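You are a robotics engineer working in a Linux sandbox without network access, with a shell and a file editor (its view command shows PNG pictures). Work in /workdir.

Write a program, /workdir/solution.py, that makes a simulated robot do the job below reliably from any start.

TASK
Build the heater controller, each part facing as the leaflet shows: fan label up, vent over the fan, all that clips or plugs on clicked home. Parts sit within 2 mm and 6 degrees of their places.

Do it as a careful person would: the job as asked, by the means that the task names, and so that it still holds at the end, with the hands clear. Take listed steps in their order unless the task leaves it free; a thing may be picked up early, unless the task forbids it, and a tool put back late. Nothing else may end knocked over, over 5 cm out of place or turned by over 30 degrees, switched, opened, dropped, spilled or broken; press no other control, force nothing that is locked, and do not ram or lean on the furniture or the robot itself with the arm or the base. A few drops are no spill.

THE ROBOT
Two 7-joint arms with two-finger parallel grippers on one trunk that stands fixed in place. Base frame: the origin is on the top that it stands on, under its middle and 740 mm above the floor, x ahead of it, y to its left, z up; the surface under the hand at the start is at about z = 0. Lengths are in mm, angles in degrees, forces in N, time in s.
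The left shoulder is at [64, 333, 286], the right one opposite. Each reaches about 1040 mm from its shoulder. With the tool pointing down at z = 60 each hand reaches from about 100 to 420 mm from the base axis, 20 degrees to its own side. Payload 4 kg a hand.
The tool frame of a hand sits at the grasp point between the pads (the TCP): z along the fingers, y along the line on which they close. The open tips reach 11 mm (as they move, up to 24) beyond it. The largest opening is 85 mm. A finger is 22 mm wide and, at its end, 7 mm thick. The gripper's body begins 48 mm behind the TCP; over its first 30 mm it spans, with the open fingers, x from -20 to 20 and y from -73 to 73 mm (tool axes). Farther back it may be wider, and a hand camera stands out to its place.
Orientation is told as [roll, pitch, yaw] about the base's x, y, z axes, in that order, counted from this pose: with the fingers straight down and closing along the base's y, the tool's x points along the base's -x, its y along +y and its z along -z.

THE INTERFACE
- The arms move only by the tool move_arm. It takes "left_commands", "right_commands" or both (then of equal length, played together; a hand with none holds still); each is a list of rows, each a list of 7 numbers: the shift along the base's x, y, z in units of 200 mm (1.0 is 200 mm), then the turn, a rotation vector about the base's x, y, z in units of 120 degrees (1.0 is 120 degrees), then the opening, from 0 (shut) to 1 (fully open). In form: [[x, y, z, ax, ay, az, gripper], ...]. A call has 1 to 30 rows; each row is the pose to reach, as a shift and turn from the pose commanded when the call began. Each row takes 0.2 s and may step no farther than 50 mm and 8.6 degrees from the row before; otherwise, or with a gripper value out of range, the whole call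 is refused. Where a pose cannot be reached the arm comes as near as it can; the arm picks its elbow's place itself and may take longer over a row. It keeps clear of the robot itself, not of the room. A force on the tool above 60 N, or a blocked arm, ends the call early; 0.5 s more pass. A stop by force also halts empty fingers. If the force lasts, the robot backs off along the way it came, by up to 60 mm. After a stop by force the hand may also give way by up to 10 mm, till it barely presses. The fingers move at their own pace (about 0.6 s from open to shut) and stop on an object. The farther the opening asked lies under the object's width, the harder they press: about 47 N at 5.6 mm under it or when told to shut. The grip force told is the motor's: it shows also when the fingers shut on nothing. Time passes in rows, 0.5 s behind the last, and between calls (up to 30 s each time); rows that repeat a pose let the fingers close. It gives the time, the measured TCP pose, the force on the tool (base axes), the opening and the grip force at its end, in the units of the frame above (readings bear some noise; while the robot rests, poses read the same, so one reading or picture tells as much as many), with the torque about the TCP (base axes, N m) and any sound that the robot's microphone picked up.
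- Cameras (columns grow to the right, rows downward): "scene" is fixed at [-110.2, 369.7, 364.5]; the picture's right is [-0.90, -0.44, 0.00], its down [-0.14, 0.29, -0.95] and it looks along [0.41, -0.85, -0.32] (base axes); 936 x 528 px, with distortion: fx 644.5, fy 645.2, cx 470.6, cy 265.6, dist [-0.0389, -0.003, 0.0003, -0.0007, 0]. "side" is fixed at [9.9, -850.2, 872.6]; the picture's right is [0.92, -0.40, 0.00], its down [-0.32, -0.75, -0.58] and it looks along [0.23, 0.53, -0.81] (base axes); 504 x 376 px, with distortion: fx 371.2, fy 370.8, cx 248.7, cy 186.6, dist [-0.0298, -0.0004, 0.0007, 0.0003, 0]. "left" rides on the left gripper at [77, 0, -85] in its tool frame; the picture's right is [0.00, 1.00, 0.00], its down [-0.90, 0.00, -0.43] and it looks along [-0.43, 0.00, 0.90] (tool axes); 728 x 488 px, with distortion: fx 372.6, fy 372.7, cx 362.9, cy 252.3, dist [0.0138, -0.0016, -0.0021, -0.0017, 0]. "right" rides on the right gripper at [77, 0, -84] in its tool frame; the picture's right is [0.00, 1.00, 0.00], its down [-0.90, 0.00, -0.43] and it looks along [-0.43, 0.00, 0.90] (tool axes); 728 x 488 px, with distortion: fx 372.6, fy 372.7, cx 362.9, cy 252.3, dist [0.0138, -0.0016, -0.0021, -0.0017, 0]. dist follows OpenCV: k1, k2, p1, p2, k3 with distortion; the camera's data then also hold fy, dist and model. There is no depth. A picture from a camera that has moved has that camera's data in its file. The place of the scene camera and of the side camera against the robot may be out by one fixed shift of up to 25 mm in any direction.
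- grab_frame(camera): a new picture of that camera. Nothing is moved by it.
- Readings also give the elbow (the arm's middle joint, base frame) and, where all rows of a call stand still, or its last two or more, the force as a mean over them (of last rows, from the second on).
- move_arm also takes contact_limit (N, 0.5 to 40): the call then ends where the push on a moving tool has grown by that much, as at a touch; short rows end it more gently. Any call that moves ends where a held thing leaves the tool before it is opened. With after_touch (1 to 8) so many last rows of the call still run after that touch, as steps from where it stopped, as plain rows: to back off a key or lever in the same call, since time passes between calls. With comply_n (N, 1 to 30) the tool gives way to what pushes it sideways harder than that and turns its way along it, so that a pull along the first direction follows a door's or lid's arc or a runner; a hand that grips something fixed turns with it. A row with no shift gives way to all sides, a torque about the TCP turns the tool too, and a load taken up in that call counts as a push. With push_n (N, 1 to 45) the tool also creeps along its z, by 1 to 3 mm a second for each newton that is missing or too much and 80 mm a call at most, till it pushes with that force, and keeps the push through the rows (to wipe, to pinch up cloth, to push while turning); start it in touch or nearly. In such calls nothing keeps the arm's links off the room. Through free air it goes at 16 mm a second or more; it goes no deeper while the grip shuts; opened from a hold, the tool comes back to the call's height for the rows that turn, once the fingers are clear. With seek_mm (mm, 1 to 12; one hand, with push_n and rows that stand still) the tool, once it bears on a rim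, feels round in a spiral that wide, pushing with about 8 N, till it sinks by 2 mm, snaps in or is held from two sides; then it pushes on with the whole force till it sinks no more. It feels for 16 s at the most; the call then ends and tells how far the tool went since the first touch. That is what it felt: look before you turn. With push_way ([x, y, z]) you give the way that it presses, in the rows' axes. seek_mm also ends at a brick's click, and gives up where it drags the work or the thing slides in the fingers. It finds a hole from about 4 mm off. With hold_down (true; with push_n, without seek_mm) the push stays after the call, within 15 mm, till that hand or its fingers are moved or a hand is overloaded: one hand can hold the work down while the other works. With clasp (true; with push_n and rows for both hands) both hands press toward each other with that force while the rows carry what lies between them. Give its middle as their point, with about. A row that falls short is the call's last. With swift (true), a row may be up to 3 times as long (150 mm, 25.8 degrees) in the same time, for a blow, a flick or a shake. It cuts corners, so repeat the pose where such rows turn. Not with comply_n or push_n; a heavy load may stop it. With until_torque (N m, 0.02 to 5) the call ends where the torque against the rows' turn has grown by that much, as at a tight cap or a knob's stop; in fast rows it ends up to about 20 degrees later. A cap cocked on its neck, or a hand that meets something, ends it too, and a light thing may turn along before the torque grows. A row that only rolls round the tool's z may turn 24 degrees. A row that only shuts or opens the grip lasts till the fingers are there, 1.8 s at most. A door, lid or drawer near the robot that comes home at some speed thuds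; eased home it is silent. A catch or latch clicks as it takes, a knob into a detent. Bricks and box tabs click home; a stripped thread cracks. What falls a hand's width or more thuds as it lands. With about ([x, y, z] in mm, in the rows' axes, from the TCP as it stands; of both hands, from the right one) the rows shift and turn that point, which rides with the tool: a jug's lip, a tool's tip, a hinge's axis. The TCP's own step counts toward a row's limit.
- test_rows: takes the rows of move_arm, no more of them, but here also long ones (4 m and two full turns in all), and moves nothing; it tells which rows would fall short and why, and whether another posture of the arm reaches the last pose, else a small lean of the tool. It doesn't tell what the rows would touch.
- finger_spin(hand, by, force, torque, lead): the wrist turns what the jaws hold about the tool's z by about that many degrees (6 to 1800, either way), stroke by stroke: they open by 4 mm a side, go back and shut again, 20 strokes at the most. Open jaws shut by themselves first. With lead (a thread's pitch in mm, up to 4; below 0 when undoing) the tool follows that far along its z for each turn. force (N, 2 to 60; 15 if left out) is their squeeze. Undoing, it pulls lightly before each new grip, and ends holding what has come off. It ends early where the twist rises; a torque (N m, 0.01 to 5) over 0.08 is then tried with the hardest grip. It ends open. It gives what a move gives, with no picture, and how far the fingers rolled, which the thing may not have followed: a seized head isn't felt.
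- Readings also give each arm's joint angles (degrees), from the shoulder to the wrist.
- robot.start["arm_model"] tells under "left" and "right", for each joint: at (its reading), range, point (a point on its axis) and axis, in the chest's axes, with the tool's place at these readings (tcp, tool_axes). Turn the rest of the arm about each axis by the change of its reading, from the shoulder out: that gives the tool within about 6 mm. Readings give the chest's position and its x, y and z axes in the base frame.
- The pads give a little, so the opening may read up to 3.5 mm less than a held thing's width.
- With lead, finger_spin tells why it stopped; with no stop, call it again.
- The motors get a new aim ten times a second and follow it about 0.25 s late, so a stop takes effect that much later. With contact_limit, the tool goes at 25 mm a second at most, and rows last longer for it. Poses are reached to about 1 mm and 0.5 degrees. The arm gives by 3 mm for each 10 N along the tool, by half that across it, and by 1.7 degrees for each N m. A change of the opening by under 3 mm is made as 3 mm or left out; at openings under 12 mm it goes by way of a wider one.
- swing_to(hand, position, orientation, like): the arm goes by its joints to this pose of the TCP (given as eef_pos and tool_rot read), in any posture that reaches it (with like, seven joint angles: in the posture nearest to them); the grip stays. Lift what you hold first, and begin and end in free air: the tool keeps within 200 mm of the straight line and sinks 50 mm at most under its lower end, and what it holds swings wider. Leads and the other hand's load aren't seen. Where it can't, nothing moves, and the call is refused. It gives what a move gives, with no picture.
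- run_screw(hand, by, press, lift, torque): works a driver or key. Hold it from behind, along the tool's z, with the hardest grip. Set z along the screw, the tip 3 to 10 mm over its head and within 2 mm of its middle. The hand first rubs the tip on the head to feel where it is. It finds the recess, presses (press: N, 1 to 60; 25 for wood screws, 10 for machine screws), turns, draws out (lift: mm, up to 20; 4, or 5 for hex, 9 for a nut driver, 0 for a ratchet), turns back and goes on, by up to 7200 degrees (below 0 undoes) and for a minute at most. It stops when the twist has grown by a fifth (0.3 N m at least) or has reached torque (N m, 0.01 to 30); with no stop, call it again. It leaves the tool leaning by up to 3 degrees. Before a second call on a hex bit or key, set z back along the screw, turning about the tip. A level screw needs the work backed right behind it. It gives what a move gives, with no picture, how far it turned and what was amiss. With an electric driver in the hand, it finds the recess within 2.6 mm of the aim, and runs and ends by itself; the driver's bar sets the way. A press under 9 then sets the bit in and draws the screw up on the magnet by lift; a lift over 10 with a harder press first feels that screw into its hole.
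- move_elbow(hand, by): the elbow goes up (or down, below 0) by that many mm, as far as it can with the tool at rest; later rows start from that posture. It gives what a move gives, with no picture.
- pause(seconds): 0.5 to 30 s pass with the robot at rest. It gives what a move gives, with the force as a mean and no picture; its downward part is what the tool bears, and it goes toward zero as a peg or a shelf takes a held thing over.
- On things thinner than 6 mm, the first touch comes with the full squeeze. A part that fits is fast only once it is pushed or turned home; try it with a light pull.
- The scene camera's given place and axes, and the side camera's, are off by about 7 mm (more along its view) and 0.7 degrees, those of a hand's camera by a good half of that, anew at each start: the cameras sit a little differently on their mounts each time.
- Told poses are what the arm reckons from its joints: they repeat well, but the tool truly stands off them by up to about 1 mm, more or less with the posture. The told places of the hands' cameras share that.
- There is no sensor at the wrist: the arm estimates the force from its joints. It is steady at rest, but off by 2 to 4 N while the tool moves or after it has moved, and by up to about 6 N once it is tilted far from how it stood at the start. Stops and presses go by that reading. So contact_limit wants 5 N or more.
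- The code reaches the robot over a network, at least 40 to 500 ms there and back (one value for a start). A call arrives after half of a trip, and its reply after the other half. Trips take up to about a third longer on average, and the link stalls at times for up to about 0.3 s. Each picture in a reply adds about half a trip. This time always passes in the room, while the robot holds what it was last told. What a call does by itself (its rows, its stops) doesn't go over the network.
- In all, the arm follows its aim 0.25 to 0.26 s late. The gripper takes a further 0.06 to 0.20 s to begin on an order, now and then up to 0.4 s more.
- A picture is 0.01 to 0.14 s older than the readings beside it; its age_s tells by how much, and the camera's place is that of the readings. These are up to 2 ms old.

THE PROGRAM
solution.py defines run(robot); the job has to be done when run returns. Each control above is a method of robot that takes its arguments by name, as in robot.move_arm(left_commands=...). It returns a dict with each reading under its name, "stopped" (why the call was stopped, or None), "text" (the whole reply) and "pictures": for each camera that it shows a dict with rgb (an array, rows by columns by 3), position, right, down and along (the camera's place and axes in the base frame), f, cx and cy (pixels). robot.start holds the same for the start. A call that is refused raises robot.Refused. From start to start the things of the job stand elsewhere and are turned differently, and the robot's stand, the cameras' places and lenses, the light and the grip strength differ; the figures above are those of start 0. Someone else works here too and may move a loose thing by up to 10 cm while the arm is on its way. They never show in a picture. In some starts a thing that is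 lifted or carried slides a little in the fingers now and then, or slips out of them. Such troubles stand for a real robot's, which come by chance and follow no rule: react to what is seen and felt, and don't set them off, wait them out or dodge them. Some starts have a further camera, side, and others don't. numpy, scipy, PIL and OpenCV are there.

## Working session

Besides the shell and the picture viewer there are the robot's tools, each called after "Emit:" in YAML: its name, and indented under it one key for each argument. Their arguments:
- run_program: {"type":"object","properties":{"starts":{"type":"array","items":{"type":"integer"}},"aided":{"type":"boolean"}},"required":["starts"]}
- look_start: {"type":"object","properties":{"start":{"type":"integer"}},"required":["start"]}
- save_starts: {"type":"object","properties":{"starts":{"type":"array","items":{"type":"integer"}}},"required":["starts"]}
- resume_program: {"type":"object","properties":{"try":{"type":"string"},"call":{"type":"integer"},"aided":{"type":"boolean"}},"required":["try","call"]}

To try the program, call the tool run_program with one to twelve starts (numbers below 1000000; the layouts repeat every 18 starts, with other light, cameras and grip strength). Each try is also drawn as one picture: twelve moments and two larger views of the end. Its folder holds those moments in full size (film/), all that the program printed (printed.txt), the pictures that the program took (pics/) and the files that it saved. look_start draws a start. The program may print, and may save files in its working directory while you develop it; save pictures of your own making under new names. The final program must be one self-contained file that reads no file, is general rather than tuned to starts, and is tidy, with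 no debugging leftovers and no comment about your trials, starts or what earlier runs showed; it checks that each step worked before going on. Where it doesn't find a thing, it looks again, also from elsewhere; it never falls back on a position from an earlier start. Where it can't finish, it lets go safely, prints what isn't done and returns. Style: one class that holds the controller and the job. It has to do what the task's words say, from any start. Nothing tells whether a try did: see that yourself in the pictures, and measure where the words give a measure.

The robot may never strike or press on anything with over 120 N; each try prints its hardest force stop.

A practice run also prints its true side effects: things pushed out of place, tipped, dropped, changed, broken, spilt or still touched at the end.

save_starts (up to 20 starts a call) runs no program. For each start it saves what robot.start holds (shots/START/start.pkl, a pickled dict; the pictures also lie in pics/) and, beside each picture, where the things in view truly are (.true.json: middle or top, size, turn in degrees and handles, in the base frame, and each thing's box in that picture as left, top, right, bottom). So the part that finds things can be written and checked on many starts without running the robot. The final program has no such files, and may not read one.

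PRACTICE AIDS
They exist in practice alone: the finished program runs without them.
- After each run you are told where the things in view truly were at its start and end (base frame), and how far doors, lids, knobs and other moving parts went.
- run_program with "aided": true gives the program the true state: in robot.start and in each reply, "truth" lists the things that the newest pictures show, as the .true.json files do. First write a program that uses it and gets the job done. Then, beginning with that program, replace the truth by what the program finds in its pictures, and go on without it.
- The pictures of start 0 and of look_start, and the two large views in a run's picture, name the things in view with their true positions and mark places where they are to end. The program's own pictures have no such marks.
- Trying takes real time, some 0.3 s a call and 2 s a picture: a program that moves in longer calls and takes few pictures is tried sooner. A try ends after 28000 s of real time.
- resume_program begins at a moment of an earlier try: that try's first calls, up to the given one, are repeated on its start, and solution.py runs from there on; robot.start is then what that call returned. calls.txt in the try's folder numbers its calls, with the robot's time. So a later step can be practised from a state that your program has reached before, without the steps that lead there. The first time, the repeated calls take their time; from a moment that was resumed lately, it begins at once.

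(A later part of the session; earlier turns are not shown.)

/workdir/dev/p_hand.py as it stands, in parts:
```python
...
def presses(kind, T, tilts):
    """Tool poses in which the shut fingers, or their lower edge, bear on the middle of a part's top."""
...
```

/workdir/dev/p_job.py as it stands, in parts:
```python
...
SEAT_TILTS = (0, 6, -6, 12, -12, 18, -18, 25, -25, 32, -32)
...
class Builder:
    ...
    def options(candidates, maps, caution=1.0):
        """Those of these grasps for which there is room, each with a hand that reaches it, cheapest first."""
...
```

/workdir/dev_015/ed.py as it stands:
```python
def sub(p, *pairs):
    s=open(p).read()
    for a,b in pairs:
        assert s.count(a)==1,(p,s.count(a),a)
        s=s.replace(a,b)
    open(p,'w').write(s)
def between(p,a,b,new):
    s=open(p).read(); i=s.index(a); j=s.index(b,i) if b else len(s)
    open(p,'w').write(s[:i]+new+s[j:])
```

```bash
cd /workdir && sed -n 400,800p dev/p_job.py; cat dev/tail.py; cat dev/build.py
```

```text
        """Those of these grasps for which there is room, each with a hand that reaches it, cheapest first."""
        found = []
        for way in candidates:
            strains = [strain(hand, way.P) for hand in HANDS]
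            if np.isfinite(min(strains)):
                cost = (caution * CRAMPED[room(maps, apply(way.P, grasp_points(way.width, way.spare)))]
                        + abs(way.tilt) / 40 + abs(way.offset) / 10)
                found += [SimpleNamespace(hand=hand, cost=cost + s, **vars(way))
                          for hand, s in zip(HANDS, strains) if np.isfinite(cost + s)]
        return sorted(found, key=lambda o: o.cost)

    def seat_pose(self, thing, seat):
        return self.seated(thing.kind.host)[0].T @ shift(*seat)

    def plans(self, thing, seat):
        """Ways to take a part to its seat, or to a free spot from where it can go there."""
        kind, maps = thing.kind, self.maps(thing)
        ends = self.options(grasps(kind, self.seat_pose(thing, seat), SEAT_TILTS), maps, 0.35)
        if not ends:
            return []
        plans = []
        for take in self.options(grasps(kind, thing.T, PICK_TILTS), maps):
            cost = take.cost + 0.5 * (take.hand in self.parked)
            if thing.T[2, 2] > 0.82:
                for end in ends:
                    spin = end.direction - take.direction
                    if ((end.hand, end.tilt, end.offset) == (take.hand, take.tilt, take.offset)
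                            and spin * kind.turns % 360 == 0):
                        turning = abs(wrist_of(end.hand, end.P)[1] - wrist_of(take.hand, take.P)[1]) / 400
                        plans.append(SimpleNamespace(
                            thing=thing, take=take, goal=end.P, spin=spin,
                            cost=cost + end.cost + abs(take.tilt) / 8 + turning + 0.8 * (thing.name in LYING and spin != 0)))
            for roll, upright in rolls(take, thing.T):
                plans.append(SimpleNamespace(
                    thing=thing, take=take, goal=None, roll=roll, then=ends[0],
                    cost=cost + ends[0].cost + 5 * (2 - upright) + abs(take.tilt + roll - 6) / 40))
        return plans

    def plans_aside(self, thing):
        """Ways to take a part, gripped anyhow, to a free spot."""
        candidates = grasps(thing.kind, thing.T, SEAT_TILTS) if thing.name in WIDE else rough_grasps(thing.kind, thing.T)
        return [SimpleNamespace(thing=thing, take=take, goal=None, roll=0, then=None, cost=take.cost)
                for take in self.options(candidates, self.maps(thing))]

    def free_spots(self, held, tilt, start, maps, then=None):
        """Tool poses that set a part down where there is room to take it again, best first."""
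        solids, hand = held.kind.solids, held.hand
        points, heights = grid_points(4), maps[0][2::4, 2::4]
        size = np.linalg.norm(np.ptp(bounds(solids), axis=0)) / 2
        clear, wide = (4 * CELL * cv2.distanceTransform((self.on_bench & (heights < limit)).astype(np.uint8),
                                                        cv2.DIST_L2, 5) - size for limit in (1, 70))
        merit = np.minimum(clear, 55) / 8 + np.minimum(wide, 150) / 40
        for user, P in [(hand, start)] + ([(then.hand, then.P)] if then else []):
            reach = np.linalg.norm((points - SHOULDERS[user])[..., :2], axis=2)
            merit -= np.linalg.norm(points - P[:3, 3], axis=2) / 300 + np.maximum(np.abs(reach - 470) - 140, 0) / 8
        merit[clear < 12 - 0.3 * size] = -np.inf
        found = [(np.inf, None)]
        for _ in range(10):
            spot = np.unravel_index(merit.argmax(), merit.shape)
            for yaw in range(0, 360, 20):
                P = stance((0, 0, 0), yaw, tilt)
                P = shift(*(points[spot] - middle_of(solids, P @ held.T))[:2]) @ touching_down(P, held)
                cost = (strain(hand, P) + CRAMPED[room(maps, apply(P, grasp_points(held.width)))] - merit[spot]
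                        + abs(wrist_of(hand, P)[1] - wrist_of(hand, start)[1]) / 200)
                if cost >= found[-1][0] or room(maps, apply(shift(z=2) @ P @ held.T, part_points(held.name))) < 4:
                    continue
                if any(apart(U, P @ held.T)[0] < 50 and apart(nearest_alike(held.kind, U, P @ held.T), P @ held.T)[1] < 35
                       for U in self.dead_ends + ([start @ held.T] if then else [])):
                    continue
                if (P @ held.T)[2, 2] < 0.9:
                    cost += min((o.cost for o in self.options(grasps(held.kind, P @ held.T, (-39, 51)), maps)
                                 if any(roll for roll, _ in rolls(o, P @ held.T))), default=np.inf)
                found = sorted(found + [(cost, P)], key=lambda f: f[0])[:8]
            merit[np.linalg.norm(points - points[spot], axis=2) < 40] = -np.inf
        return [P for cost, P in found if np.isfinite(cost)]

    def choose(self, plans):
        """The cheapest of these plans that an arm can really carry out; or None."""
        failed = list(self.failed)
        for plan in sorted(plans, key=lambda p: p.cost):
            thing, take, hand = plan.thing, plan.take, plan.take.hand
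            plan.direct = plan.goal is not None
            ends = [take.P] + [plan.goal] * plan.direct
            if len(failed) > 30 or any(
                    (hand, len(ends)) == (other, len(tried)) and all(np.less(apart(A, B), 25).all() for A, B in zip(ends, tried))
                    for other, tried in failed):
                continue
            failed.append((hand, ends))
            maps = self.maps(thing)
            plan.held = SimpleNamespace(name=thing.name, kind=thing.kind, hand=hand, width=take.width,
                                        T=inverse(take.P) @ thing.T)
            way = next(self.ways_to(hand, shift(z=LOOK_HEIGHT) @ take.P, take.width + take.spare), None)
            if not way:
                continue
            goals = [plan.goal] if plan.direct else self.free_spots(plan.held, take.tilt + plan.roll, take.P, maps, plan.then)
            load = np.r_[hand_points(round(take.width)), apply(plan.held.T, part_points(thing.name))]
            for k, goal in enumerate(goals[:5]):
                carry = next(routes(hand, shift(z=20) @ take.P, shift(z=HOVER) @ goal, load, maps), None)
                if carry:
                    self.park(HANDS[hand == 'left'])
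                    if self.can_follow(hand, way + [take.P] * 4 + carry + [goal] * 4):
                        plan.ends, plan.goal, plan.spots = ends, goal, goals[k:]
                        return plan
        return None

    # ---- handling

    def pick(self, plan):
        """Look at the part from close by, and take it if all is as the plan has it."""
        thing, take, held, hand = plan.thing, plan.take, plan.held, plan.take.hand
        self.travel(hand, shift(z=LOOK_HEIGHT) @ take.P, take.width + take.spare)
        view = self.look(hand)
        there = self.refit(thing, view)
        if not there:
            self.forget(thing)
        P = thing.T @ inverse(held.T)
        if self.notice(view) or not there or np.greater(apart(P, take.P), 7).any():
            return False
        self.glide(hand, shift(z=25) @ P)
        self.glide(hand, P, exact=True, contact_limit=15)
        off = inverse(self.tool(hand)) @ P
        held.T = twist(np.r_[off[:3, 3], rotation_vector(off)] * [1, 0, 1, 0, 1, 0]) @ held.T
        self.set_grip(hand, 0)
        if thing.name == 'board' and thing.T[2, 3] > 6 and 'board' not in self.last_seen:
            self.fixtures.append((BOARD_REST, thing.T))
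        self.forget(thing)
        self.held, held.origin = held, [P] * bool(apply(thing.T, corners(thing.kind.solids))[:, 2].min() < 1)
        if not self.is_gripped():
            raise RuntimeError('the fingers did not close on it')
        self.glide(hand, shift(z=20) @ P)
        return True

    def is_gripped(self):
        return -4.5 < self.state[self.held.hand + '_finger_gap'] - self.held.width < 1.5

    def check_hold(self, view):
        """See that the part is still as the fingers took it."""
        if not self.is_gripped():
            raise RuntimeError('it is no longer in the fingers')
        expected = view.tool @ self.held.T
        T, quality = fit_in_hand(view, self.held.kind.solids, expected, self.scene())
        slide = (T - expected)[:3, 3] @ view.tool[:3, 0]
        self.trace('held', view, T, quality, slide)
        if not -2.4 < slide < 1.5 or quality < 0.22:
            raise RuntimeError('it has slid in the fingers')

    def let_go(self, T, **notes):
        """Open the fingers from a part that stands at T, and rise."""
        held, self.held = self.held, None
        self.things.append(part(held.name, T, hand=held.hand, tool=inverse(T) @ self.tool(held.hand), **notes))
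        self.set_grip(held.hand, held.width + SPARE - 2)
        self.glide(held.hand, shift(z=LOOK_HEIGHT) @ self.tool(held.hand))

    def set_down(self, goals, doubtful):
        """Put the held part on the bench, at the first of these tool poses that the arm reaches."""
        held, solids = self.held, self.held.kind.solids
        goal = next((P for P in goals if self.try_travel(held.hand, shift(z=HOVER) @ P)), None)
        if goal is None:
            raise RuntimeError('there is no free spot for it')
        view = self.look(held.hand)
        self.trace('staged', view)
        if self.notice(view) or not self.is_gripped():
            raise RuntimeError('something lies near the free spot')
        self.glide(held.hand, shift(z=7) @ touching_down(goal, held))
        self.push(held.hand, touching_down(goal, held), 0, 5)
        T = self.tool(held.hand) @ held.T
        self.let_go(resting(solids, squared(T), *middle_of(solids, T)[:2]), doubtful=doubtful)

    def insert(self, plan, seat):
        held, hand, kind = self.held, self.held.hand, self.held.kind
        self.travel(hand, shift(z=HOVER) @ plan.goal)
        for along, across in PROBES:
            view = self.look(hand)
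            self.check_hold(view)
            if held.name != 'hood':
                self.measure_assembly(view, kind.host)
            goal = self.seat_pose(held, seat) @ turn('z', plan.spin) @ inverse(held.T)
            goal = shift(*(turn('z', yaw_of(goal))[:2, :2] @ (along, across))) @ goal
            self.glide(hand, shift(z=kind.entry + 8) @ goal, contact_limit=15)
            self.glide(hand, shift(z=kind.entry + 2.5) @ goal, exact=True)
            self.trace('aim', hand, goal)
            height, snapped, stuck = self.push(hand, goal, kind.entry, HELD if kind.snaps else SEATED)
            if height < -3.5 and not snapped:
                raise RuntimeError('it has missed its seat')
            if not stuck and (kind.snaps or height < 3.5):
                return self.let_go(self.seat_pose(held, seat), seat=seat, clicked=snapped)
            self.glide(hand, shift(z=kind.entry + 14) @ goal)
        raise RuntimeError('it does not go in')

    def reach_top(self, thing, used):
        """Bring the shut fingers over a seated part, clear of its neighbours and turned unlike the used ways."""
        hand, sunk = thing.hand, shift(z=-2.5) @ thing.T
        maps = terrain(self.ground, self.scene(thing) + [(POSTS, np.eye(4)), (thing.kind.solids, shift(z=-1.5) @ sunk)])
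        ways = [way for way in self.options(presses(thing.kind, sunk, SEAT_TILTS), maps)
                if way.hand == hand and way.direction not in used]
        ways.sort(key=lambda way: way.cost + abs(way.tilt) / 15 + apart(way.P, self.tool(hand))[1] / 150)
        for way in ways[:12]:
            if self.try_travel(hand, shift(z=20) @ way.P):
                used.append(way.direction)
                return shift(z=2.5) @ way.P
        return None

    def press_home(self, thing):
        """Press on a part with the shut fingers till it snaps, or twice harder than any catch needs."""
        hand, used, height = thing.hand, [], None
        self.set_grip(hand, 0)
        while len(used) < 2 and not thing.clicked:
            goal = self.reach_top(thing, used)
            if goal is None:
                break
            self.glide(hand, shift(z=6) @ goal, exact=True, contact_limit=15)
            height, thing.clicked, _ = self.push(hand, goal, 8, FIRM)
            self.glide(hand, shift(z=35) @ goal)
        if height is None:
            raise RuntimeError('there is no way to press it home')
        if not thing.clicked and abs(height + 1) > 2:
            thing.T, thing.seat, thing.doubtful = shift(z=height) @ thing.T, None, True
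            raise RuntimeError('it does not go home')

    def sits_right(self, thing, view):
        solids, others = thing.kind.solids, self.scene(thing)
        T, quality = refine([view], solids, thing.T, others, (6, 3, 2),
                            ON_BENCH[:2] if thing.kind.turns == ROUND else ON_BENCH, True)
        score = agreement(view, solids, T, others)
        self.trace('seated', thing, view, T, quality, score)
        return score > 0.35 and np.less(apart(T, thing.T), (3.5, 7)).all()

    def secure(self, thing):
        """See that a part that was put in sits in its seat, and press it home."""
        above = shift(z=LOOK_HEIGHT) @ thing.T @ thing.tool
        if apart(self.tool(thing.hand), above)[0] > 5:
            self.park(HANDS[thing.hand == 'left'])
            self.travel(thing.hand, above, 40.0)
        view = self.look(thing.hand)
        self.measure_assembly(view)
        if not self.sits_right(thing, view) and not thing.clicked:
            self.forget(thing)
            raise RuntimeError('it is not in its seat')
        if thing.kind.snaps and not thing.clicked:
            self.press_home(thing)
        thing.checked = True

    def review(self, view):
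        """Tell whether the parts that only rest in their seats are still there, as far as they show."""
        resting_parts = [t for t in self.seated() if t.checked and not t.kind.snaps and not self.reviewed
                         and share_seen(view, t.kind.solids, t.T, self.scene(t)) > 0.4]
        for thing in resting_parts:
            thing.checked = self.sits_right(thing, view)
        self.reviewed = True
        return all(thing.checked for thing in resting_parts)

    def recover(self):
        """After trouble: rise, and put down what is still held or note where it was lost."""
        held = self.held
        if held and not self.is_gripped():
            self.held, self.last_seen[held.name] = None, self.tool(held.hand)[:3, 3]
            self.set_grip(held.hand, max(self.state[held.hand + '_finger_gap'] + 4, held.width + 4))
        for hand in HANDS:
            if self.tool(hand)[2, 3] < 100:
                self.play(hand, line(self.tool(hand), shift(z=40) @ self.tool(hand)))
            self.raise_elbow(hand)
        if self.held:
            start = self.tool(held.hand)
            upright = squared(start @ held.T) @ inverse(held.T)
            self.set_down(self.free_spots(held, tilt_of(upright), start, self.maps()) + held.origin, doubtful=True)

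    def bring(self, name, seat):
        """Take a part to its seat, or one step nearer to that."""
        for hand in filter(self.is_twisted, HANDS):
            self.untwist(hand)
        for thing in self.loose(name):
            if thing.doubtful:
                self.inspect(thing)
        if len(self.known(name)) < KINDS[name].count:
            self.search(name)
        # A part that has fallen onto the work goes first, before others hem it in.
        things = [t for t in self.loose(name) if self.is_on_work(t)] or self.loose(name)
        plan = self.choose(p for thing in things for p in self.plans(thing, seat)) or self.make_room(things)
        hand = plan.take.hand
        self.trace('plan', plan)
        if name == 'hood' and plan.direct:
            # The hood will hide the base and all that is on it from the camera.
            self.travel(hand, shift(z=HOVER) @ plan.goal, 85.0)
            view = self.look(hand)
            self.measure_assembly(view)
            if not self.review(view):
                return None
        self.failed.append((hand, plan.ends))
        if not self.pick(plan):
            return self.failed.pop()
        if plan.direct:
            return self.insert(plan, seat)
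        if not plan.roll:
            self.dead_ends.append(plan.thing.T)
        return self.set_down(plan.spots, doubtful=plan.roll != 0 and name not in LYING)

    def make_room(self, things):
        """Where there is no way to bring any of these parts: give a plan that moves one or a neighbour aside,
        or, every other time, start afresh with both arms and with what is doubtful."""
        self.failed, self.blocked = [], self.blocked + 1
        if self.blocked % 2:
            loose = [t for t in self.things if not t.seat and not t.doubtful]
            own = np.concatenate([apply(t.T, part_points(t.name)) for t in things])
            gaps = [cdist(apply(t.T, part_points(t.name)), own).min() for t in loose]
            for gap, thing in sorted(zip(gaps, loose), key=lambda pair: pair[0]):
                plan = gap < 40 and self.choose(self.plans_aside(thing))
                if plan:
                    return plan
        for hand in HANDS:
            self.untwist(hand)
        for thing in things + [t for t in self.things if t.doubtful]:
            self.inspect(thing)
        raise RuntimeError('there is no way to take it there')

    def open_seats(self):
        """The seats that are still to be filled, in the leaflet's order."""
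        return [(name, seat) for name, kind in KINDS.items() for seat in kind.seats
                if not any(t.seat == seat and t.checked for t in self.seated(name))]

    def fit(self, name, seat):
        """Work on a seat till it is filled or an earlier one needs attention."""
        trouble, troubles = None, []
        self.failed, self.dead_ends, self.blocked = [], [], 0
        for _ in range(30):
            try:
                if trouble:
                    self.recover()
                    trouble = None
                placed = [t for t in self.seated(name) if t.seat == seat]
                self.secure(placed[0]) if placed else self.bring(name, seat)
                if self.open_seats()[:1] != [(name, seat)]:
                    return
            except (RuntimeError, ValueError, self.robot.Refused) as error:
                trouble = str(error)
                self.trace('TROUBLE', error)
                troubles.append(trouble)
                if troubles.count(trouble) > 4:
                    break
        raise RuntimeError(f'the {name}: {trouble or "it keeps getting away"}')

    def build(self):
        self.survey()
        if not self.known('base'):
            self.search('base')
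        self.known('base')[0].seat = (0, 0, 0)
        while self.open_seats():
            self.fit(*self.open_seats()[0])

    def stand_back(self):
        """Put down what is still held, and take both hands clear."""
        for step in (self.recover, self.release, lambda: self.park('left'), lambda: self.park('right')):
            with suppress(RuntimeError, ValueError, self.robot.Refused):
                step()

    def release(self):
        """Lower a part for which no free spot was found onto what is under it, and let go."""
        if self.held:
            start = self.tool(self.held.hand)
            self.play(self.held.hand, line(start, touching_down(start, self.held)), contact_limit=6)
            self.let_go(self.tool(self.held.hand) @ self.held.T)


def run(robot):
    builder = Builder(robot)
    try:
        builder.build()
    except (RuntimeError, ValueError, robot.Refused) as error:
        print(f'Stopped: {error}. Not fitted: {", ".join(name for name, _ in builder.open_seats())}.')
    builder.stand_back()
RESUME=None
LIMIT=4800
DROPS={}
import os, pickle, traceback, time as _time, builtins
np.set_printoptions(suppress=True, precision=2, linewidth=200)
_log=open('log.txt','w')
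def log(*a): builtins.print(*a,file=_log,flush=True)
print=log
def _draw(v,solids,T,others,size=420,pad=25,shaded=False):
    c=project(v,apply(T,corners(solids))); lo=np.clip(c.min(0)-pad,0,v.size-20).astype(int); hi=np.clip(c.max(0)+pad,lo+19,v.size).astype(int)
    s=size/max(hi-lo)
    im=cv2.resize(np.clip(v.rgb[lo[1]:hi[1],lo[0]:hi[0]],0,255).astype(np.uint8),None,fx=s,fy=s,interpolation=cv2.INTER_CUBIC)
    try:
        e=predict_edges(v,solids,T,others,seen_shades(v,solids,T,others) if shaded else SHADES); at=project(v,apply(T,e.points)); match_edges(e,T,2.5); er=edge_error(e,T)
        for p,w,r in zip(at,e.weight,er):
            q=(p-lo+.5)*s-.5; cv2.circle(im,(int(q[0]*16),int(q[1]*16)),16,(0,255,255) if w>.5 and abs(r)<.7 else (255,0,255),-1,cv2.LINE_AA,4)
    except Exception: pass
    return im
def x6(D): return np.r_[D[:3,3],rotation_vector(D)]
class Spy:
    def __init__(s,r): s.r=r; s.start=r.start; s.Refused=r.Refused; s.n=0; s.pic=None; s.fails=0
    def __getattr__(s,k):
        f=getattr(s.r,k)
        def g(**kw):
            if _time.time()-T0>LIMIT: raise TimeoutError('dev limit')
            s.n+=1; r=f(**kw)
            if k=='move_elbow': log(f'   elbow {kw["hand"]} t={r["t"]}',r[kw['hand']+'_joint angles'])
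            if k=='grab_frame': s.pic=r['pictures'][kw['camera']]
            if k=='test_rows' and 'fall short' in ' '.join(r):
                s.fails=getattr(s,'fails',0)+1
                if s.fails<12: log('   test_rows:',r['text'][:200].replace('\n',' ').replace('(1 is at the shoulder)',''))
            if k=='move_arm':
                h='left' if 'left_commands' in kw else 'right'; o={a:b for a,b in kw.items() if 'commands' not in a}
                extra={a:b for a,b in r.items() if not a.startswith(('left','right','chest')) and a not in('text','pictures','stopped','t','truth')}
                extra.pop('heard',0) if getattr(s,'quiet',0) else 0
                if r['stopped'] or extra or 'push_n' in o or 'out of reach' in r['text']:
                    log(f'   #{s.n} t={r["t"]}',o,r[h+'_eef_pos'],'F',r[h+'_force'],'gap',r[h+'_finger_gap'],'STOP:',str(r['stopped'])[:110],extra.get('heard',''),('SHORT',r[h+'_joint angles']) if 'out of reach' in r['text'] else '')
            return r
        return g
def slim(t): return SimpleNamespace(**{k:v for k,v in vars(t).items() if k not in('kind','sightings')})
class Dev(Builder):
    k=0; steps=[]; done=0; skip=0
    def look(self,hand):
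        v=super().look(hand); Dev.k+=1; v.k=Dev.k
        p=dict(self.robot.pic); p['rgb']=cv2.imencode('.png',p['rgb'])[1]
        pickle.dump(dict(pic=p,state={k:x for k,x in self.state.items() if k not in('pictures','arm_model')},hand=hand,mount=self.mount,white=v.white,fixtures=self.fixtures,
            things=[(t.name,t.T,t.seat) for t in self.things],held=self.held and (self.held.name,self.held.T,self.held.width)),open(f'v{v.k:03d}.pkl','wb'))
        return v
    def survey(self):
        if RESUME:
            d=pickle.load(open(RESUME,'rb')); self.ground,self.on_bench=pickle.load(open(os.path.dirname(RESUME)+'/ground.pkl','rb')); vars(self).update(d)
            for t in self.things: t.kind=KINDS[t.name]
        else:
            super().survey()
            log('survey',' '.join(f'{t.name[:3]}{t.score:.2f}'+'?'*int(t.doubtful) for t in self.things)); log({h:x6(inverse(twist(np.r_[77,0,-84.5,-19.983,-20.003,88.43]))@m) for h,m in self.mount.items()})
        pickle.dump((self.ground,self.on_bench),open('ground.pkl','wb'))
    if RESUME:
        def __init__(self,robot):
            self.robot,self.state=robot,robot.pause(seconds=.5); self.held=None
    def fit(self,name,seat):
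        d={k:v for k,v in vars(self).items() if k not in('robot','state','ground','on_bench','things')}; d['things']=[slim(t) for t in self.things]
        pickle.dump(d,open(f's{self.robot.n:04d}.pkl','wb')); log(f'== {name} #{self.robot.n} t={self.state["t"]} real={_time.time()-T0:.0f}')
        try: super().fit(name,seat)
        except RuntimeError as e:
            if not DROPS: raise
            log('GAVE UP Error',e); Dev.given.append((name,seat)); self.stand_back()
    given=[]
    def open_seats(self): return [s for s in super().open_seats() if s not in Dev.given]
    def untwist(self,hand):
        q=self.state[hand+'_joint angles']; super().untwist(hand); log('  UNTWIST',hand,q,self.state[hand+'_joint angles'])
    def follow(self,hand,poses,**o):
        h=self.held
        if h and DROPS.get(h.name) and len(poses)>7 and not o and not getattr(self,'nodrop',0):
            DROPS[h.name]-=1; k=int(RNG.integers(3,min(len(poses)-1,16))); kw=self.rows(hand,poses[:k+2])
            for r in kw[hand+'_commands'][k-1:]: r[6]=min(1,(h.width+12)/85)
            self.state=self.robot.move_arm(**kw); self.play(hand,[self.tool(hand)]*4); log(f'  INJECT left the tool row {k}/{len(poses)}',self.tool(hand)[:3,3].round()); raise RuntimeError('injected')
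        return super().follow(hand,poses,**o)
    def recover(self):
        self.nodrop=1
        try: super().recover()
        finally: self.nodrop=0
    def push(self,*a):
        self.robot.quiet=1
        try: return super().push(*a)
        finally: self.robot.quiet=0
    def save(self,tag,v,solids,T,others): cv2.imwrite(f'o{v.k:03d}_{tag}.png',_draw(v,solids,T,others,shaded=tag in('held','seated'))[...,::-1])
    def trace(self,what,*a):
        if what=='refit':
            name,v,solids,T0,T,others,s=a; log(f'  v{v.k} refit {name} s={s:.2f} d',T[:3,3]-T0[:3,3],round(float(rotation_vector(T@inverse(T0))[2]),2),'z',T[2,3].round(2)); self.save(name,v,solids,T,others)
        elif what=='plan':
            p=a[0]; t=p.take; log(f' PLAN #{self.robot.n} {p.thing.name} {t.hand} dir={t.direction} tilt={t.tilt} cost={p.cost:.1f}','direct spin %d'%p.spin if p.direct else 'stage roll %d'%p.roll,t.P[:3,3].round(),'->',p.goal[:3,3].round())
        elif what=='noticed':
            for t in a[0]: log(f'  v{a[1].k} NOTICED {t.name} {t.score:.2f}',t.T[:3,3].round(),'up',t.T[2,:3].round(1)); self.save('noticed',a[1],t.kind.solids,t.T,self.scene(t))
        elif what=='inspected':
            th,vs,sc,T=a; vs=[v for v in vs if v]; log(f'  v{Dev.k} INSPECT {th.name} {sc:.2f} views {len(vs)}',*(() if T is None else (T[:3,3].round(),'up',T[2,:3].round(2),'was',th.T[2,:3].round(1))))
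            for v in vs: self.save('insp',v,th.kind.solids,T,self.scene(th))
        elif what=='held':
            v=SimpleNamespace(**vars(a[0])); v.blind=v.blind[:-1]; log(f'  v{v.k} held {self.held.name} slide={a[3]:.1f} q={a[2]:.2f} gap',v.gap); self.save('held',v,self.held.kind.solids,a[1],self.scene())
        elif what=='staged':
            v=SimpleNamespace(**vars(a[0])); T0=v.tool@self.held.T; T,q=fit_in_hand(v,self.held.kind.solids,T0,self.scene()); v.blind=v.blind[:-1]
            log(f'  v{v.k} staged {self.held.name} slide={(T-T0)[:3,3]@v.tool[:3,0]:.1f} q={q:.2f} gap',v.gap); self.save('held',v,self.held.kind.solids,T0,self.scene())
        elif what=='seated':
            th,v,T,q,s=a; log(f'  v{v.k} seated {th.name} q={q:.2f} a={s:.2f}',T[:3,3]-th.T[:3,3],round(float(rotation_vector(T@inverse(th.T))[2]),1)); self.save('seated',v,th.kind.solids,T,self.scene(th))
        elif what=='aim': Dev.steps=[str((self.tool(a[0])-a[1])[:2,3])]
        elif what=='step':
            h,f,heard=a; Dev.steps.append(f'{h:.1f}:{f[2]:.0f}'+('' if np.hypot(*f[:2])<4 else f'({f[0]:.0f},{f[1]:.0f})')+(f'<{heard}>' if heard else ''))
        elif what=='pushed':
            h,g,rest=a; log('  push',*Dev.steps,'| left',(self.tool(h)-g)[:3,3],(self.force(h)-rest).round()); Dev.steps=[]
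        elif what=='extra': log('  runners-up',' '.join(f'{t.name[:3]}{t.score:.2f}@{np.linalg.norm(t.T[:2,3]-self.known("base")[0].T[:2,3]):.0f}' for t in a[0] if t.score>.42 and not any(t is o for o in self.things)))
        elif what=='TROUBLE' and not isinstance(a[0],RuntimeError): log('  TROUBLE',traceback.format_exc())
        else: log(' ',what,*a)
T0=_time.time()
def run(robot):
    b=Dev(Spy(robot))
    global RNG; RNG=np.random.default_rng(int(abs(robot.start['left_eef_pos'][0]*10)))
    try: b.build()
    except Exception: log(traceback.format_exc())
    try: b.stand_back()
    except Exception: log(traceback.format_exc())
    log('END t',b.state['t'],'real',round(_time.time()-T0),'calls',b.robot.n)
import sys
src=''.join(open('/workdir/dev/p_%s.py'%n).read() for n in ('head','parts','vision','find','hand','job'))
for t in sys.argv[1:]:
    if t.endswith('.pkl'): src=src.replace('RESUME=None','RESUME=%r'%('/workdir/'+t))
    elif '=' in t: src=src.replace('DROPS={}','DROPS=dict(%s)'%t)
    else: src+='\n\n'+open('/workdir/dev/%s.py'%t).read()
open('/workdir/solution.py','w').write(src)
```

```bash
cd /workdir && cat dev/p_hand.py
```

```text
# ---------------------------------------------------------------- the robot's shape and reach

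SHOULDERS = {'left': np.array([60.0, 330, 286]), 'right': np.array([60.0, -330, 286])}
UPPER_ARM, FOREARM, WRIST = 420.8, 314.3, 309.5
POSTS = np.array(rod('unknown', 100, 0, 700, 60, 330) + rod('unknown', 100, 0, 700, 60, -330)
                 + rod('unknown', 94, 0, 62) + rod('unknown', 72, 62, 92) + box('unknown', 182, 54, 88, 114, -15)
                 + box('unknown', 110, 44, 114, 420, -105))
SPARE, OVER_PARTS = 8.0, 56.0
DOWN = pose(np.diag([-1.0, 1.0, -1.0]))
# A finger's pieces: width, thickness, and the distances of both ends from the tip.
FINGER = [(22, 7, 0, 13), (22, 13, 13, 40), (28, 28, 40, 56), (28, 36, 50, 66)]
KNUCKLES = (box('unknown', 30, 136, -85, -52)
            + box('unknown', 28, 26, -52, -38, 0, 43) + box('unknown', 28, 26, -52, -38, 0, -43))
PAD = [('black', 22, 0, 1.7, 4, 37.5), ('black', 15, 0, 1.7, 0, 4), ('finger', 22, 1.7, 6.9, 4, 37.5),
       ('black', 14, 6.9, 13, 12, 37.5), ('unknown', 22.2, 0.1, 7, 0.1, 4.5), ('unknown', 22.2, -0.1, 16, 35, 60),
       ('unknown', 14.2, 10.5, 16, 8, 37.5)]


def tip_reach(gap):
    """How far the fingertips stand beyond the TCP at an opening."""
    return np.sqrt(57.0 ** 2 - (gap / 2 - 5.5) ** 2) - 32.5


def finger_solids(gap):
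    tip = tip_reach(gap)
    return np.array([box('unknown', width, thick, tip - back, tip - front, 0, side * (gap + thick) / 2)[0]
                     for width, thick, front, back in FINGER for side in (1, -1)])


def pad_solids(gap):
    """The fingertips as the hand's camera sees them: rubber, its carrier, and the link behind that."""
    tip = tip_reach(gap)
    return np.array([box(material, width, outer - inner, tip - back, tip - front, 0, side * (gap + inner + outer) / 2)[0]
                     for material, width, inner, outer, front, back in PAD for side in (1, -1)])


def skin(solid, spacing):
    """Points all over a solid's surface."""
    steps = [np.linspace(-1, 1, int(np.ceil(2 * half / spacing)) + 1) for half in solid[3:6]]
    unit = np.stack(np.meshgrid(*steps), -1).reshape(-1, 3)
    unit = unit[np.abs(unit).max(1) == 1]
    if solid[6]:
        unit[:, :2] /= np.maximum(np.linalg.norm(unit[:, :2], axis=1, keepdims=True), 1)
    return solid[:3] + unit * solid[3:6]


@lru_cache(maxsize=None)
def hand_points(gap):
    """The surface of the gripper with its camera and wrist, in the tool frame."""
    body = (box('unknown', 42, max(gap + 62, 130), -78, tip_reach(gap) - 55) + box('unknown', 62, 112, -105, -77)
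            + rod('unknown', 84, -142, -103) + rod('unknown', 98, -358, -140)
            + box('unknown', 74, 38, -140, -79, 67) + box('unknown', 28, 42, -125, -82, -42)
            + box('unknown', 42, 94, -172, -138, 59))
    spacings = [2.5] * 2 + [4] * 2 + [7] * 4 + [14] * len(body)
    return np.concatenate([skin(s, d) for s, d in zip(np.r_[finger_solids(gap), body], spacings)])


@lru_cache(maxsize=None)
def grasp_points(width, spare=SPARE):
    """The room that the hand needs to close on, or open from, a part of this width."""
    return np.concatenate([hand_points(round(width + spare))] + [skin(s, 2.5) for s in finger_solids(width)[:2]])


@lru_cache(maxsize=None)
def part_points(name):
    return np.concatenate([skin(s, max(4, s[3:6].max() / 10)) for s in KINDS[name].solids[:2]])


def stance(position, yaw, tilt=0.0):
    """A tool pose; tilt leans the hand about the line on which it closes, raising its camera."""
    return shift(*position) @ turn('z', yaw) @ DOWN @ turn('y', tilt)


def yaw_of(T):
    return heading(T[:3, 1]) - 90


def tilt_of(T):
    return np.degrees(np.arctan2(T[2, 0], -T[2, 2]))


def wrist_of(hand, T):
    """The wrist as seen from the shoulder, and the hand's roll from the middle of its range."""
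    wrist = T[:3, 3] - WRIST * T[:3, 2] - SHOULDERS[hand]
    return wrist, wrap(yaw_of(T) - heading(wrist) - 180)


def strain(hand, T):
    """A cost that grows near the ends of the arm's range and is infinite beyond them."""
    wrist, roll = wrist_of(hand, T)
    span, out = np.linalg.norm(wrist), np.hypot(*wrist[:2])
    if not 246 < span < 730 or out < 150 or abs(roll) > 166 or abs(heading(wrist)) > 140:
        return np.inf
    rise = np.arctan2(wrist[2], out) + np.arccos((UPPER_ARM ** 2 + span ** 2 - FOREARM ** 2) / (2 * UPPER_ARM * span))
    forearm = wrist - UPPER_ARM * np.append(np.cos(rise) * wrist[:2] / out, np.sin(rise))
    bend = np.degrees(np.arccos(np.clip(forearm @ T[:3, 2] / FOREARM, -1, 1)))
    # An upper arm that passes the vertical may come out of it twisted round.
    if bend > 114 or np.degrees(rise) > 87:
        return np.inf
    return (max(0, 275 - span) / 12 + max(0, span - 695) / 15 + max(0, abs(roll) - 135) / 20
            + max(0, bend - 100) / 10 + max(0, np.degrees(rise) - 76) / 5 + abs(roll) / 900)


def line(A, B, step=40.0):
    """Poses along the straight way from A to B, a row apart."""
    distance, angle = apart(A, B)
    count = int(max(distance / step, angle / 7.8)) + 1
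    motion = np.r_[B[:3, 3] - A[:3, 3], rotation_vector(B[:3, :3] @ A[:3, :3].T)]
    return [nudged(A, motion * k / count) for k in range(1, count + 1)]


def sweep(hand, A, B, per_row=1):
    """Poses from A to B round the shoulder, turning the hand the way that its range allows."""
    ends = []
    for T in (A, B):
        wrist, roll = wrist_of(hand, T)
        out = T[:3, 3] - SHOULDERS[hand]
        ends.append(np.array([np.hypot(*out[:2]), heading(out), T[2, 3], heading(wrist) + roll + 180, tilt_of(T)]))
    a, change = ends[0], ends[1] - ends[0]
    length = np.linalg.norm([change[0], np.radians(change[1]) * max(a[0], ends[1][0]), change[2]])
    count = per_row * (int(max(length / 42, np.hypot(*change[3:]) / 7.6)) + 1)
    poses = []
    for k in range(1, count + 1):
        radius, azimuth, z, yaw, tilt = a + change * k / count
        poses.append(stance(round_shoulder(hand, radius, azimuth, z), yaw, tilt))
    return poses


def routes(hand, A, B, points, maps):
    """Ways from A to B, up, across and down again, that keep the given tool points clear; best first."""
    if room(maps, apply(shift(z=15) @ B, points)) < 1:
        return
    # Longer ways lead over the height of any part, for one may have been moved.
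    far = np.linalg.norm((A - B)[:2, 3]) > 40
    lowest = max(min(A[2, 3], B[2, 3]), far * max(OVER_PARTS - (points @ T[2, :3]).min() for T in (A, B)))
    middle = np.mean([heading(T[:3, 3] - SHOULDERS[hand]) for T in (A, B)])
    roll = np.mean([wrist_of(hand, T)[1] for T in (A, B)])
    for least in (len(maps), 2, 1):
        for lift in (0, 20, 45, 80, 130, 200, 300):
            z = lowest + lift
            a, b = (shift(z=max(0, z - T[2, 3])) @ T for T in (A, B))
            height = max(a[2, 3], b[2, 3])
            if least == len(maps) and lift > 130:
                break
            for stops in [[a, b]] + [[a, stance(round_shoulder(hand, radius, middle, height), middle + roll + 180), b]
                                     for radius in (400, 300, 520)]:
                way = [P for ends in zip(stops, stops[1:]) for P in sweep(hand, *ends, 4)]
                if all(room(maps, apply(P, points), 12) >= least and np.isfinite(strain(hand, P)) for P in way[2:]):
                    rise, sink = (line(U, V) if apart(U, V)[0] > 1 else [] for U, V in ((A, a), (b, B)))
                    yield rise + rise[-1:] + way[3::4] + [b] + sink


def round_shoulder(hand, radius, azimuth, z):
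    return np.append(SHOULDERS[hand][:2] + radius * turn('z', azimuth)[:2, 0], z)


def grasp(tips, tilt, offset, width, spare, direction=None):
    """A way to be on a part: the fingertips' pose, how far they lean and are off its middle, and their opening."""
    return SimpleNamespace(P=tips @ shift(z=-tip_reach(width)), tilt=tilt, offset=offset, width=width, spare=spare,
                           direction=direction)


def levelled(T, point, closing):
    """A part's pose, turned about a point till a closing direction is level and a face looks up; or None."""
    across = T[:3, 2] if abs(closing @ T[:3, 2]) < 0.5 else T[:3, 0]
    up = max((side * u for u in (across, np.cross(across, closing)) for side in (1, -1)), key=lambda u: u[2])
    if up[2] < 0.82:
        return None
    R = turn('z', heading(closing)) @ pose(np.array([closing, np.cross(up, closing), up]))
    return shift(*point) @ R @ shift(*-point) @ T


def grasps(kind, actual, tilts):
    """Tool poses that take a part as it lies, each with its closing direction, tilt and offset."""
    point = apply(actual, kind.point)
    for direction, width in kind.grips.items():
        closing = (actual @ turn('z', direction))[:3, 0]
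        T = levelled(actual, point, closing)
        if T is None or (kind.turns == ROUND and T[2, 2] < 0.5 and abs(closing[2]) > 0.14):
            continue
        level = max(0.0, apply(T, corners(kind.solids))[:, 2].min()) + (kind.floor if T[2, 2] > 0.9 else 0)
        for tilt in tilts:
            P, steep = stance(point, heading(closing) - 90, tilt), abs(tilt) > 20
            # A leaning finger slides along its end, and then rises, till its low corner is clear.
            sine = P[2, 0]
            slide = np.clip((level + 1.4 - point[2]) / abs(sine) + 11, 0, 6) * np.sign(tilt) if steep else 0
            for offset in (0, 3.5, -3.5) if not steep and kind.turns == 2 else (0,):
                lack = max(-4.0 if abs(tilt) < 30 and abs(T[2, 2]) < 0.5 else 0.0,
                           level + 1.4 + 11 * abs(sine) - (slide + offset) * sine - point[2])
                yield grasp(actual @ inverse(T) @ shift(z=lack) @ P @ shift(slide + offset), tilt, offset, width, SPARE,
                            direction)


def rough_grasps(kind, actual):
    """Tool poses that take a small part by any two opposite sides, also near an end or its top."""
    point, size = middle_of(kind.solids, actual), np.ptp(bounds(kind.solids), axis=0)
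    sides = [(turn('z', a)[:3, 0], size[a // 90 % 2]) for a in range(0, 360, 15 if kind.turns == ROUND else 90)]
    for axis, width in sides + [(np.array([0, 0, side]), size[2]) for side in (1, -1)]:
        closing = actual[:3, :3] @ axis
        T = levelled(actual, point, closing)
        curved = kind.turns == ROUND and not axis[2] and abs(actual[2, 2]) < 0.7
        if T is None or (curved and abs(closing[2]) > 0.14):
            continue
        heights = apply(T, corners(kind.solids))[:, 2]
        low = max(0.0, heights.min()) + 1.4
        for tip in {max(low, point[2] - 6), point[2] - 2 if curved else heights.max() - 4.5}:
            for tilt, offset in product((0, 15, -15, 30, -30), (0, 4, -4, 8, -8)):
                P = stance((*point[:2], tip), heading(closing) - 90, tilt) @ shift(offset)
                lack = max(0.0, low - P[2, 3] + 11 * abs(P[2, 0]))
                if tip + lack < (point[2] - 1.5 if curved else heights.max() - 4):
                    yield grasp(actual @ inverse(T) @ shift(z=lack) @ P, tilt, offset, width, SPARE / 2)


def presses(kind, T, tilts):
    """Tool poses in which the shut fingers, or their lower edge, bear on the middle of a part's top."""
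    above = apply(T, (0, 0, 100))
    top = above - (0, 0, cast(kind.solids, T, above, np.array([[0, 0, -1.0]]))[0][0])
    for direction, tilt, offset in product(range(0, 360, 30), tilts, (0, 3, -3)):
        P = shift(*top) @ turn('z', heading(T[:3, 0]) + direction) @ stance((offset, 0, 0), 0, tilt)
        yield grasp(P @ shift(11 * np.sign(tilt)), tilt, offset, 0, 0, direction)


def rolls(take, T):
    """By how much the hand may roll a part before setting it down, and how upright it is then."""
    for roll in (0, 90, -90):
        upright = round((stance((0, 0, 0), 0, take.tilt + roll) @ inverse(take.P) @ T)[2, 2])
        if -46 < take.tilt + roll < 58 and (roll == 0 or upright > T[2, 2] + 0.5):
            yield roll, upright


def touching_down(P, held):
    """A tool pose, raised or lowered till the held part or a finger is at the bench."""
    low = min(apply(P @ held.T, np.concatenate([outline_points(s) for s in held.kind.solids]))[:, 2].min(),
              apply(P, grasp_points(held.width))[:, 2].min() - 1.2)
    return shift(z=-low) @ P


# ---------------------------------------------------------------- the lie of the land

CELL, GRID_CORNER, GRID_SHAPE = 1.5, np.array([-330.0, -1200.0]), (840, 1600)
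MARGINS = (1, 2, 4, 8)
LOW_HEAP = 60.0


def grid_points(every):
    """Points on the bench in the middle of blocks of the height map's cells."""
    i, j = np.meshgrid(*(np.arange(0, n, every) + (every - 1) / 2 for n in GRID_SHAPE), indexing='ij')
    return np.dstack([GRID_CORNER[0] + CELL * i, GRID_CORNER[1] + CELL * j, 0 * i])


def cells(points):
    return np.clip(np.round((points[..., :2] - GRID_CORNER) / CELL), 0, np.array(GRID_SHAPE) - 1).astype(int).T


def foreign_heights(views, scene):
    """A height map of all that is neither bench nor a known thing: other work, leaflets, the wall."""
    points = grid_points(4)
    free, taken = np.zeros((2,) + points.shape[:2], bool)
    for view in views:
        bench = cv2.morphologyEx(view.bench.astype(np.uint8), cv2.MORPH_OPEN, np.ones((3, 3), np.uint8))
        _, labels, stats, _ = cv2.connectedComponentsWithStats(bench, connectivity=4)
        verdict = np.where((bench > 0) & (stats[labels, 4] > 3000), 1, 2) * ~hidden(view, view.blind + scene, 4)
        verdict = cv2.remap(verdict.astype(np.uint8), project(view, points).astype(np.float32), None,
                            cv2.INTER_NEAREST)
        free |= verdict == 1
        taken |= verdict == 2
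    taken = cv2.morphologyEx((taken & ~free).astype(np.uint8), cv2.MORPH_OPEN, np.ones((3, 3), np.uint8)) > 0
    # The bench is narrowest from its front to the wall, and leaflets lean back that way.
    _, labels, stats, _ = cv2.connectedComponentsWithStats(free.astype(np.uint8))
    top = points[labels == 1 + stats[1:, 4].argmax()]
    back = min((turn('z', a)[:3, 0] for a in range(-88, 90)), key=lambda u: np.ptp(top @ u))
    _, labels, stats, _ = cv2.connectedComponentsWithStats(taken.astype(np.uint8))
    large = taken & (stats[labels, 4] * (4 * CELL) ** 2 > 50000) & (points @ back > 150)
    heights, run = np.where(taken & ~large, LOW_HEAP, 0.0), large
    for step in range(1, 28):
        heights[run] = 20 + 2.0 * 4 * CELL * step
        i, j = np.round(back[:2] * step).astype(int)
        run = run & ~np.roll(free, (i, j), (0, 1))
    heights = np.minimum(heights, 305)
    heights[points @ back > (top @ back).max()] = 2000
    heights = cv2.dilate(heights.astype(np.float32), np.ones((3, 3), np.uint8))
    on_bench = cv2.morphologyEx(free.astype(np.uint8), cv2.MORPH_CLOSE, np.ones((41, 41), np.uint8)) > 0
    return cv2.resize(heights, GRID_SHAPE[::-1], interpolation=cv2.INTER_NEAREST), on_bench


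def cleared(ground, solids, T):
    """The ground without the low heap, if there is one, that has turned out to be this part."""
    _, labels, stats, _ = cv2.connectedComponentsWithStats((ground == LOW_HEAP).astype(np.uint8))
    label = labels[tuple(cells(middle_of(solids, T)))]
    small = stats[label, 4] * CELL ** 2 < (np.ptp(bounds(solids), axis=0).max() + 60) ** 2
    return np.where((labels == label) & bool(label and small), np.float32(0), ground)


def terrain(ground, scene):
    """Height maps of the ground with things on it, grown sideways by each of the margins."""
    outlines = [apply(T, outline_points(solid)) for solids, T in scene for solid in solids]
    heights = np.zeros_like(ground)
    for points in sorted(outlines, key=lambda p: p[:, 2].max()):
        cells = np.round((points[:, :2] - GRID_CORNER)[:, ::-1] / CELL * 16).astype(np.int32)
        cv2.fillConvexPoly(heights, cv2.convexHull(cells), float(points[:, 2].max()), shift=4)
    maps, heights = [], np.maximum(heights, ground)
    for step in range(1, MARGINS[-1] + 1):
        if step > 1:
            heights = cv2.dilate(heights, cv2.getStructuringElement(cv2.MORPH_RECT if step % 2 else cv2.MORPH_CROSS, (3, 3)))
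        if step in MARGINS:
            maps.append(heights)
    return maps


def room(maps, points, above=0.8):
    """With how many of the margins the points stay over the terrain."""
    i, j = cells(points)
    return next((k for k, heights in enumerate(maps) if (points[:, 2] < heights[i, j] + above).any()), len(maps))
```

```bash
cd /workdir && python3 - <<'E'
exec(open('dev/ed.py').read())
sub('dev/p_job.py',("self.options(presses(thing.kind, sunk, SEAT_TILTS), maps)","self.options(presses(thing.kind, sunk, SEAT_TILTS), maps, 0.35)"))
E
python3 dev/build.py tail && (PRESS=1 timeout 500 python3 dev/dry.py 0 2>&1 | tail -30); cp -r dev dev_017
```

```text
0: [l90] spa:r(1) [r-90] spa:l(1) spa:l18(4) spa:l18(4) [l90] boa:r(1) cli:r(0) P0 P0 [r-90] cli:l(1) P0 P0 [l90] cli:r(1) P0 P0 cli:r-32(6) P-6 P-6 [r-90] rel:r>0(11) rel:r-39>90(7) rel:r(0) P0 P0 [r-90] rel:l18>0(12) rel:l>0(11) rel:l-39>90(8) [l90] rel:r(2) P6 P6 rad:r(1) P6 P0 plu:r-45>90(8) plu:r(1) P-6 P-6 fan:r(0) sen:r-18(3) pow:r(1) hoo:r(0) P0 P0 dis:r(0) P0 P0 kno:r-6(1) P-6 P-6 kno:r-12(2) P0 P0  sim 558 real 17
```

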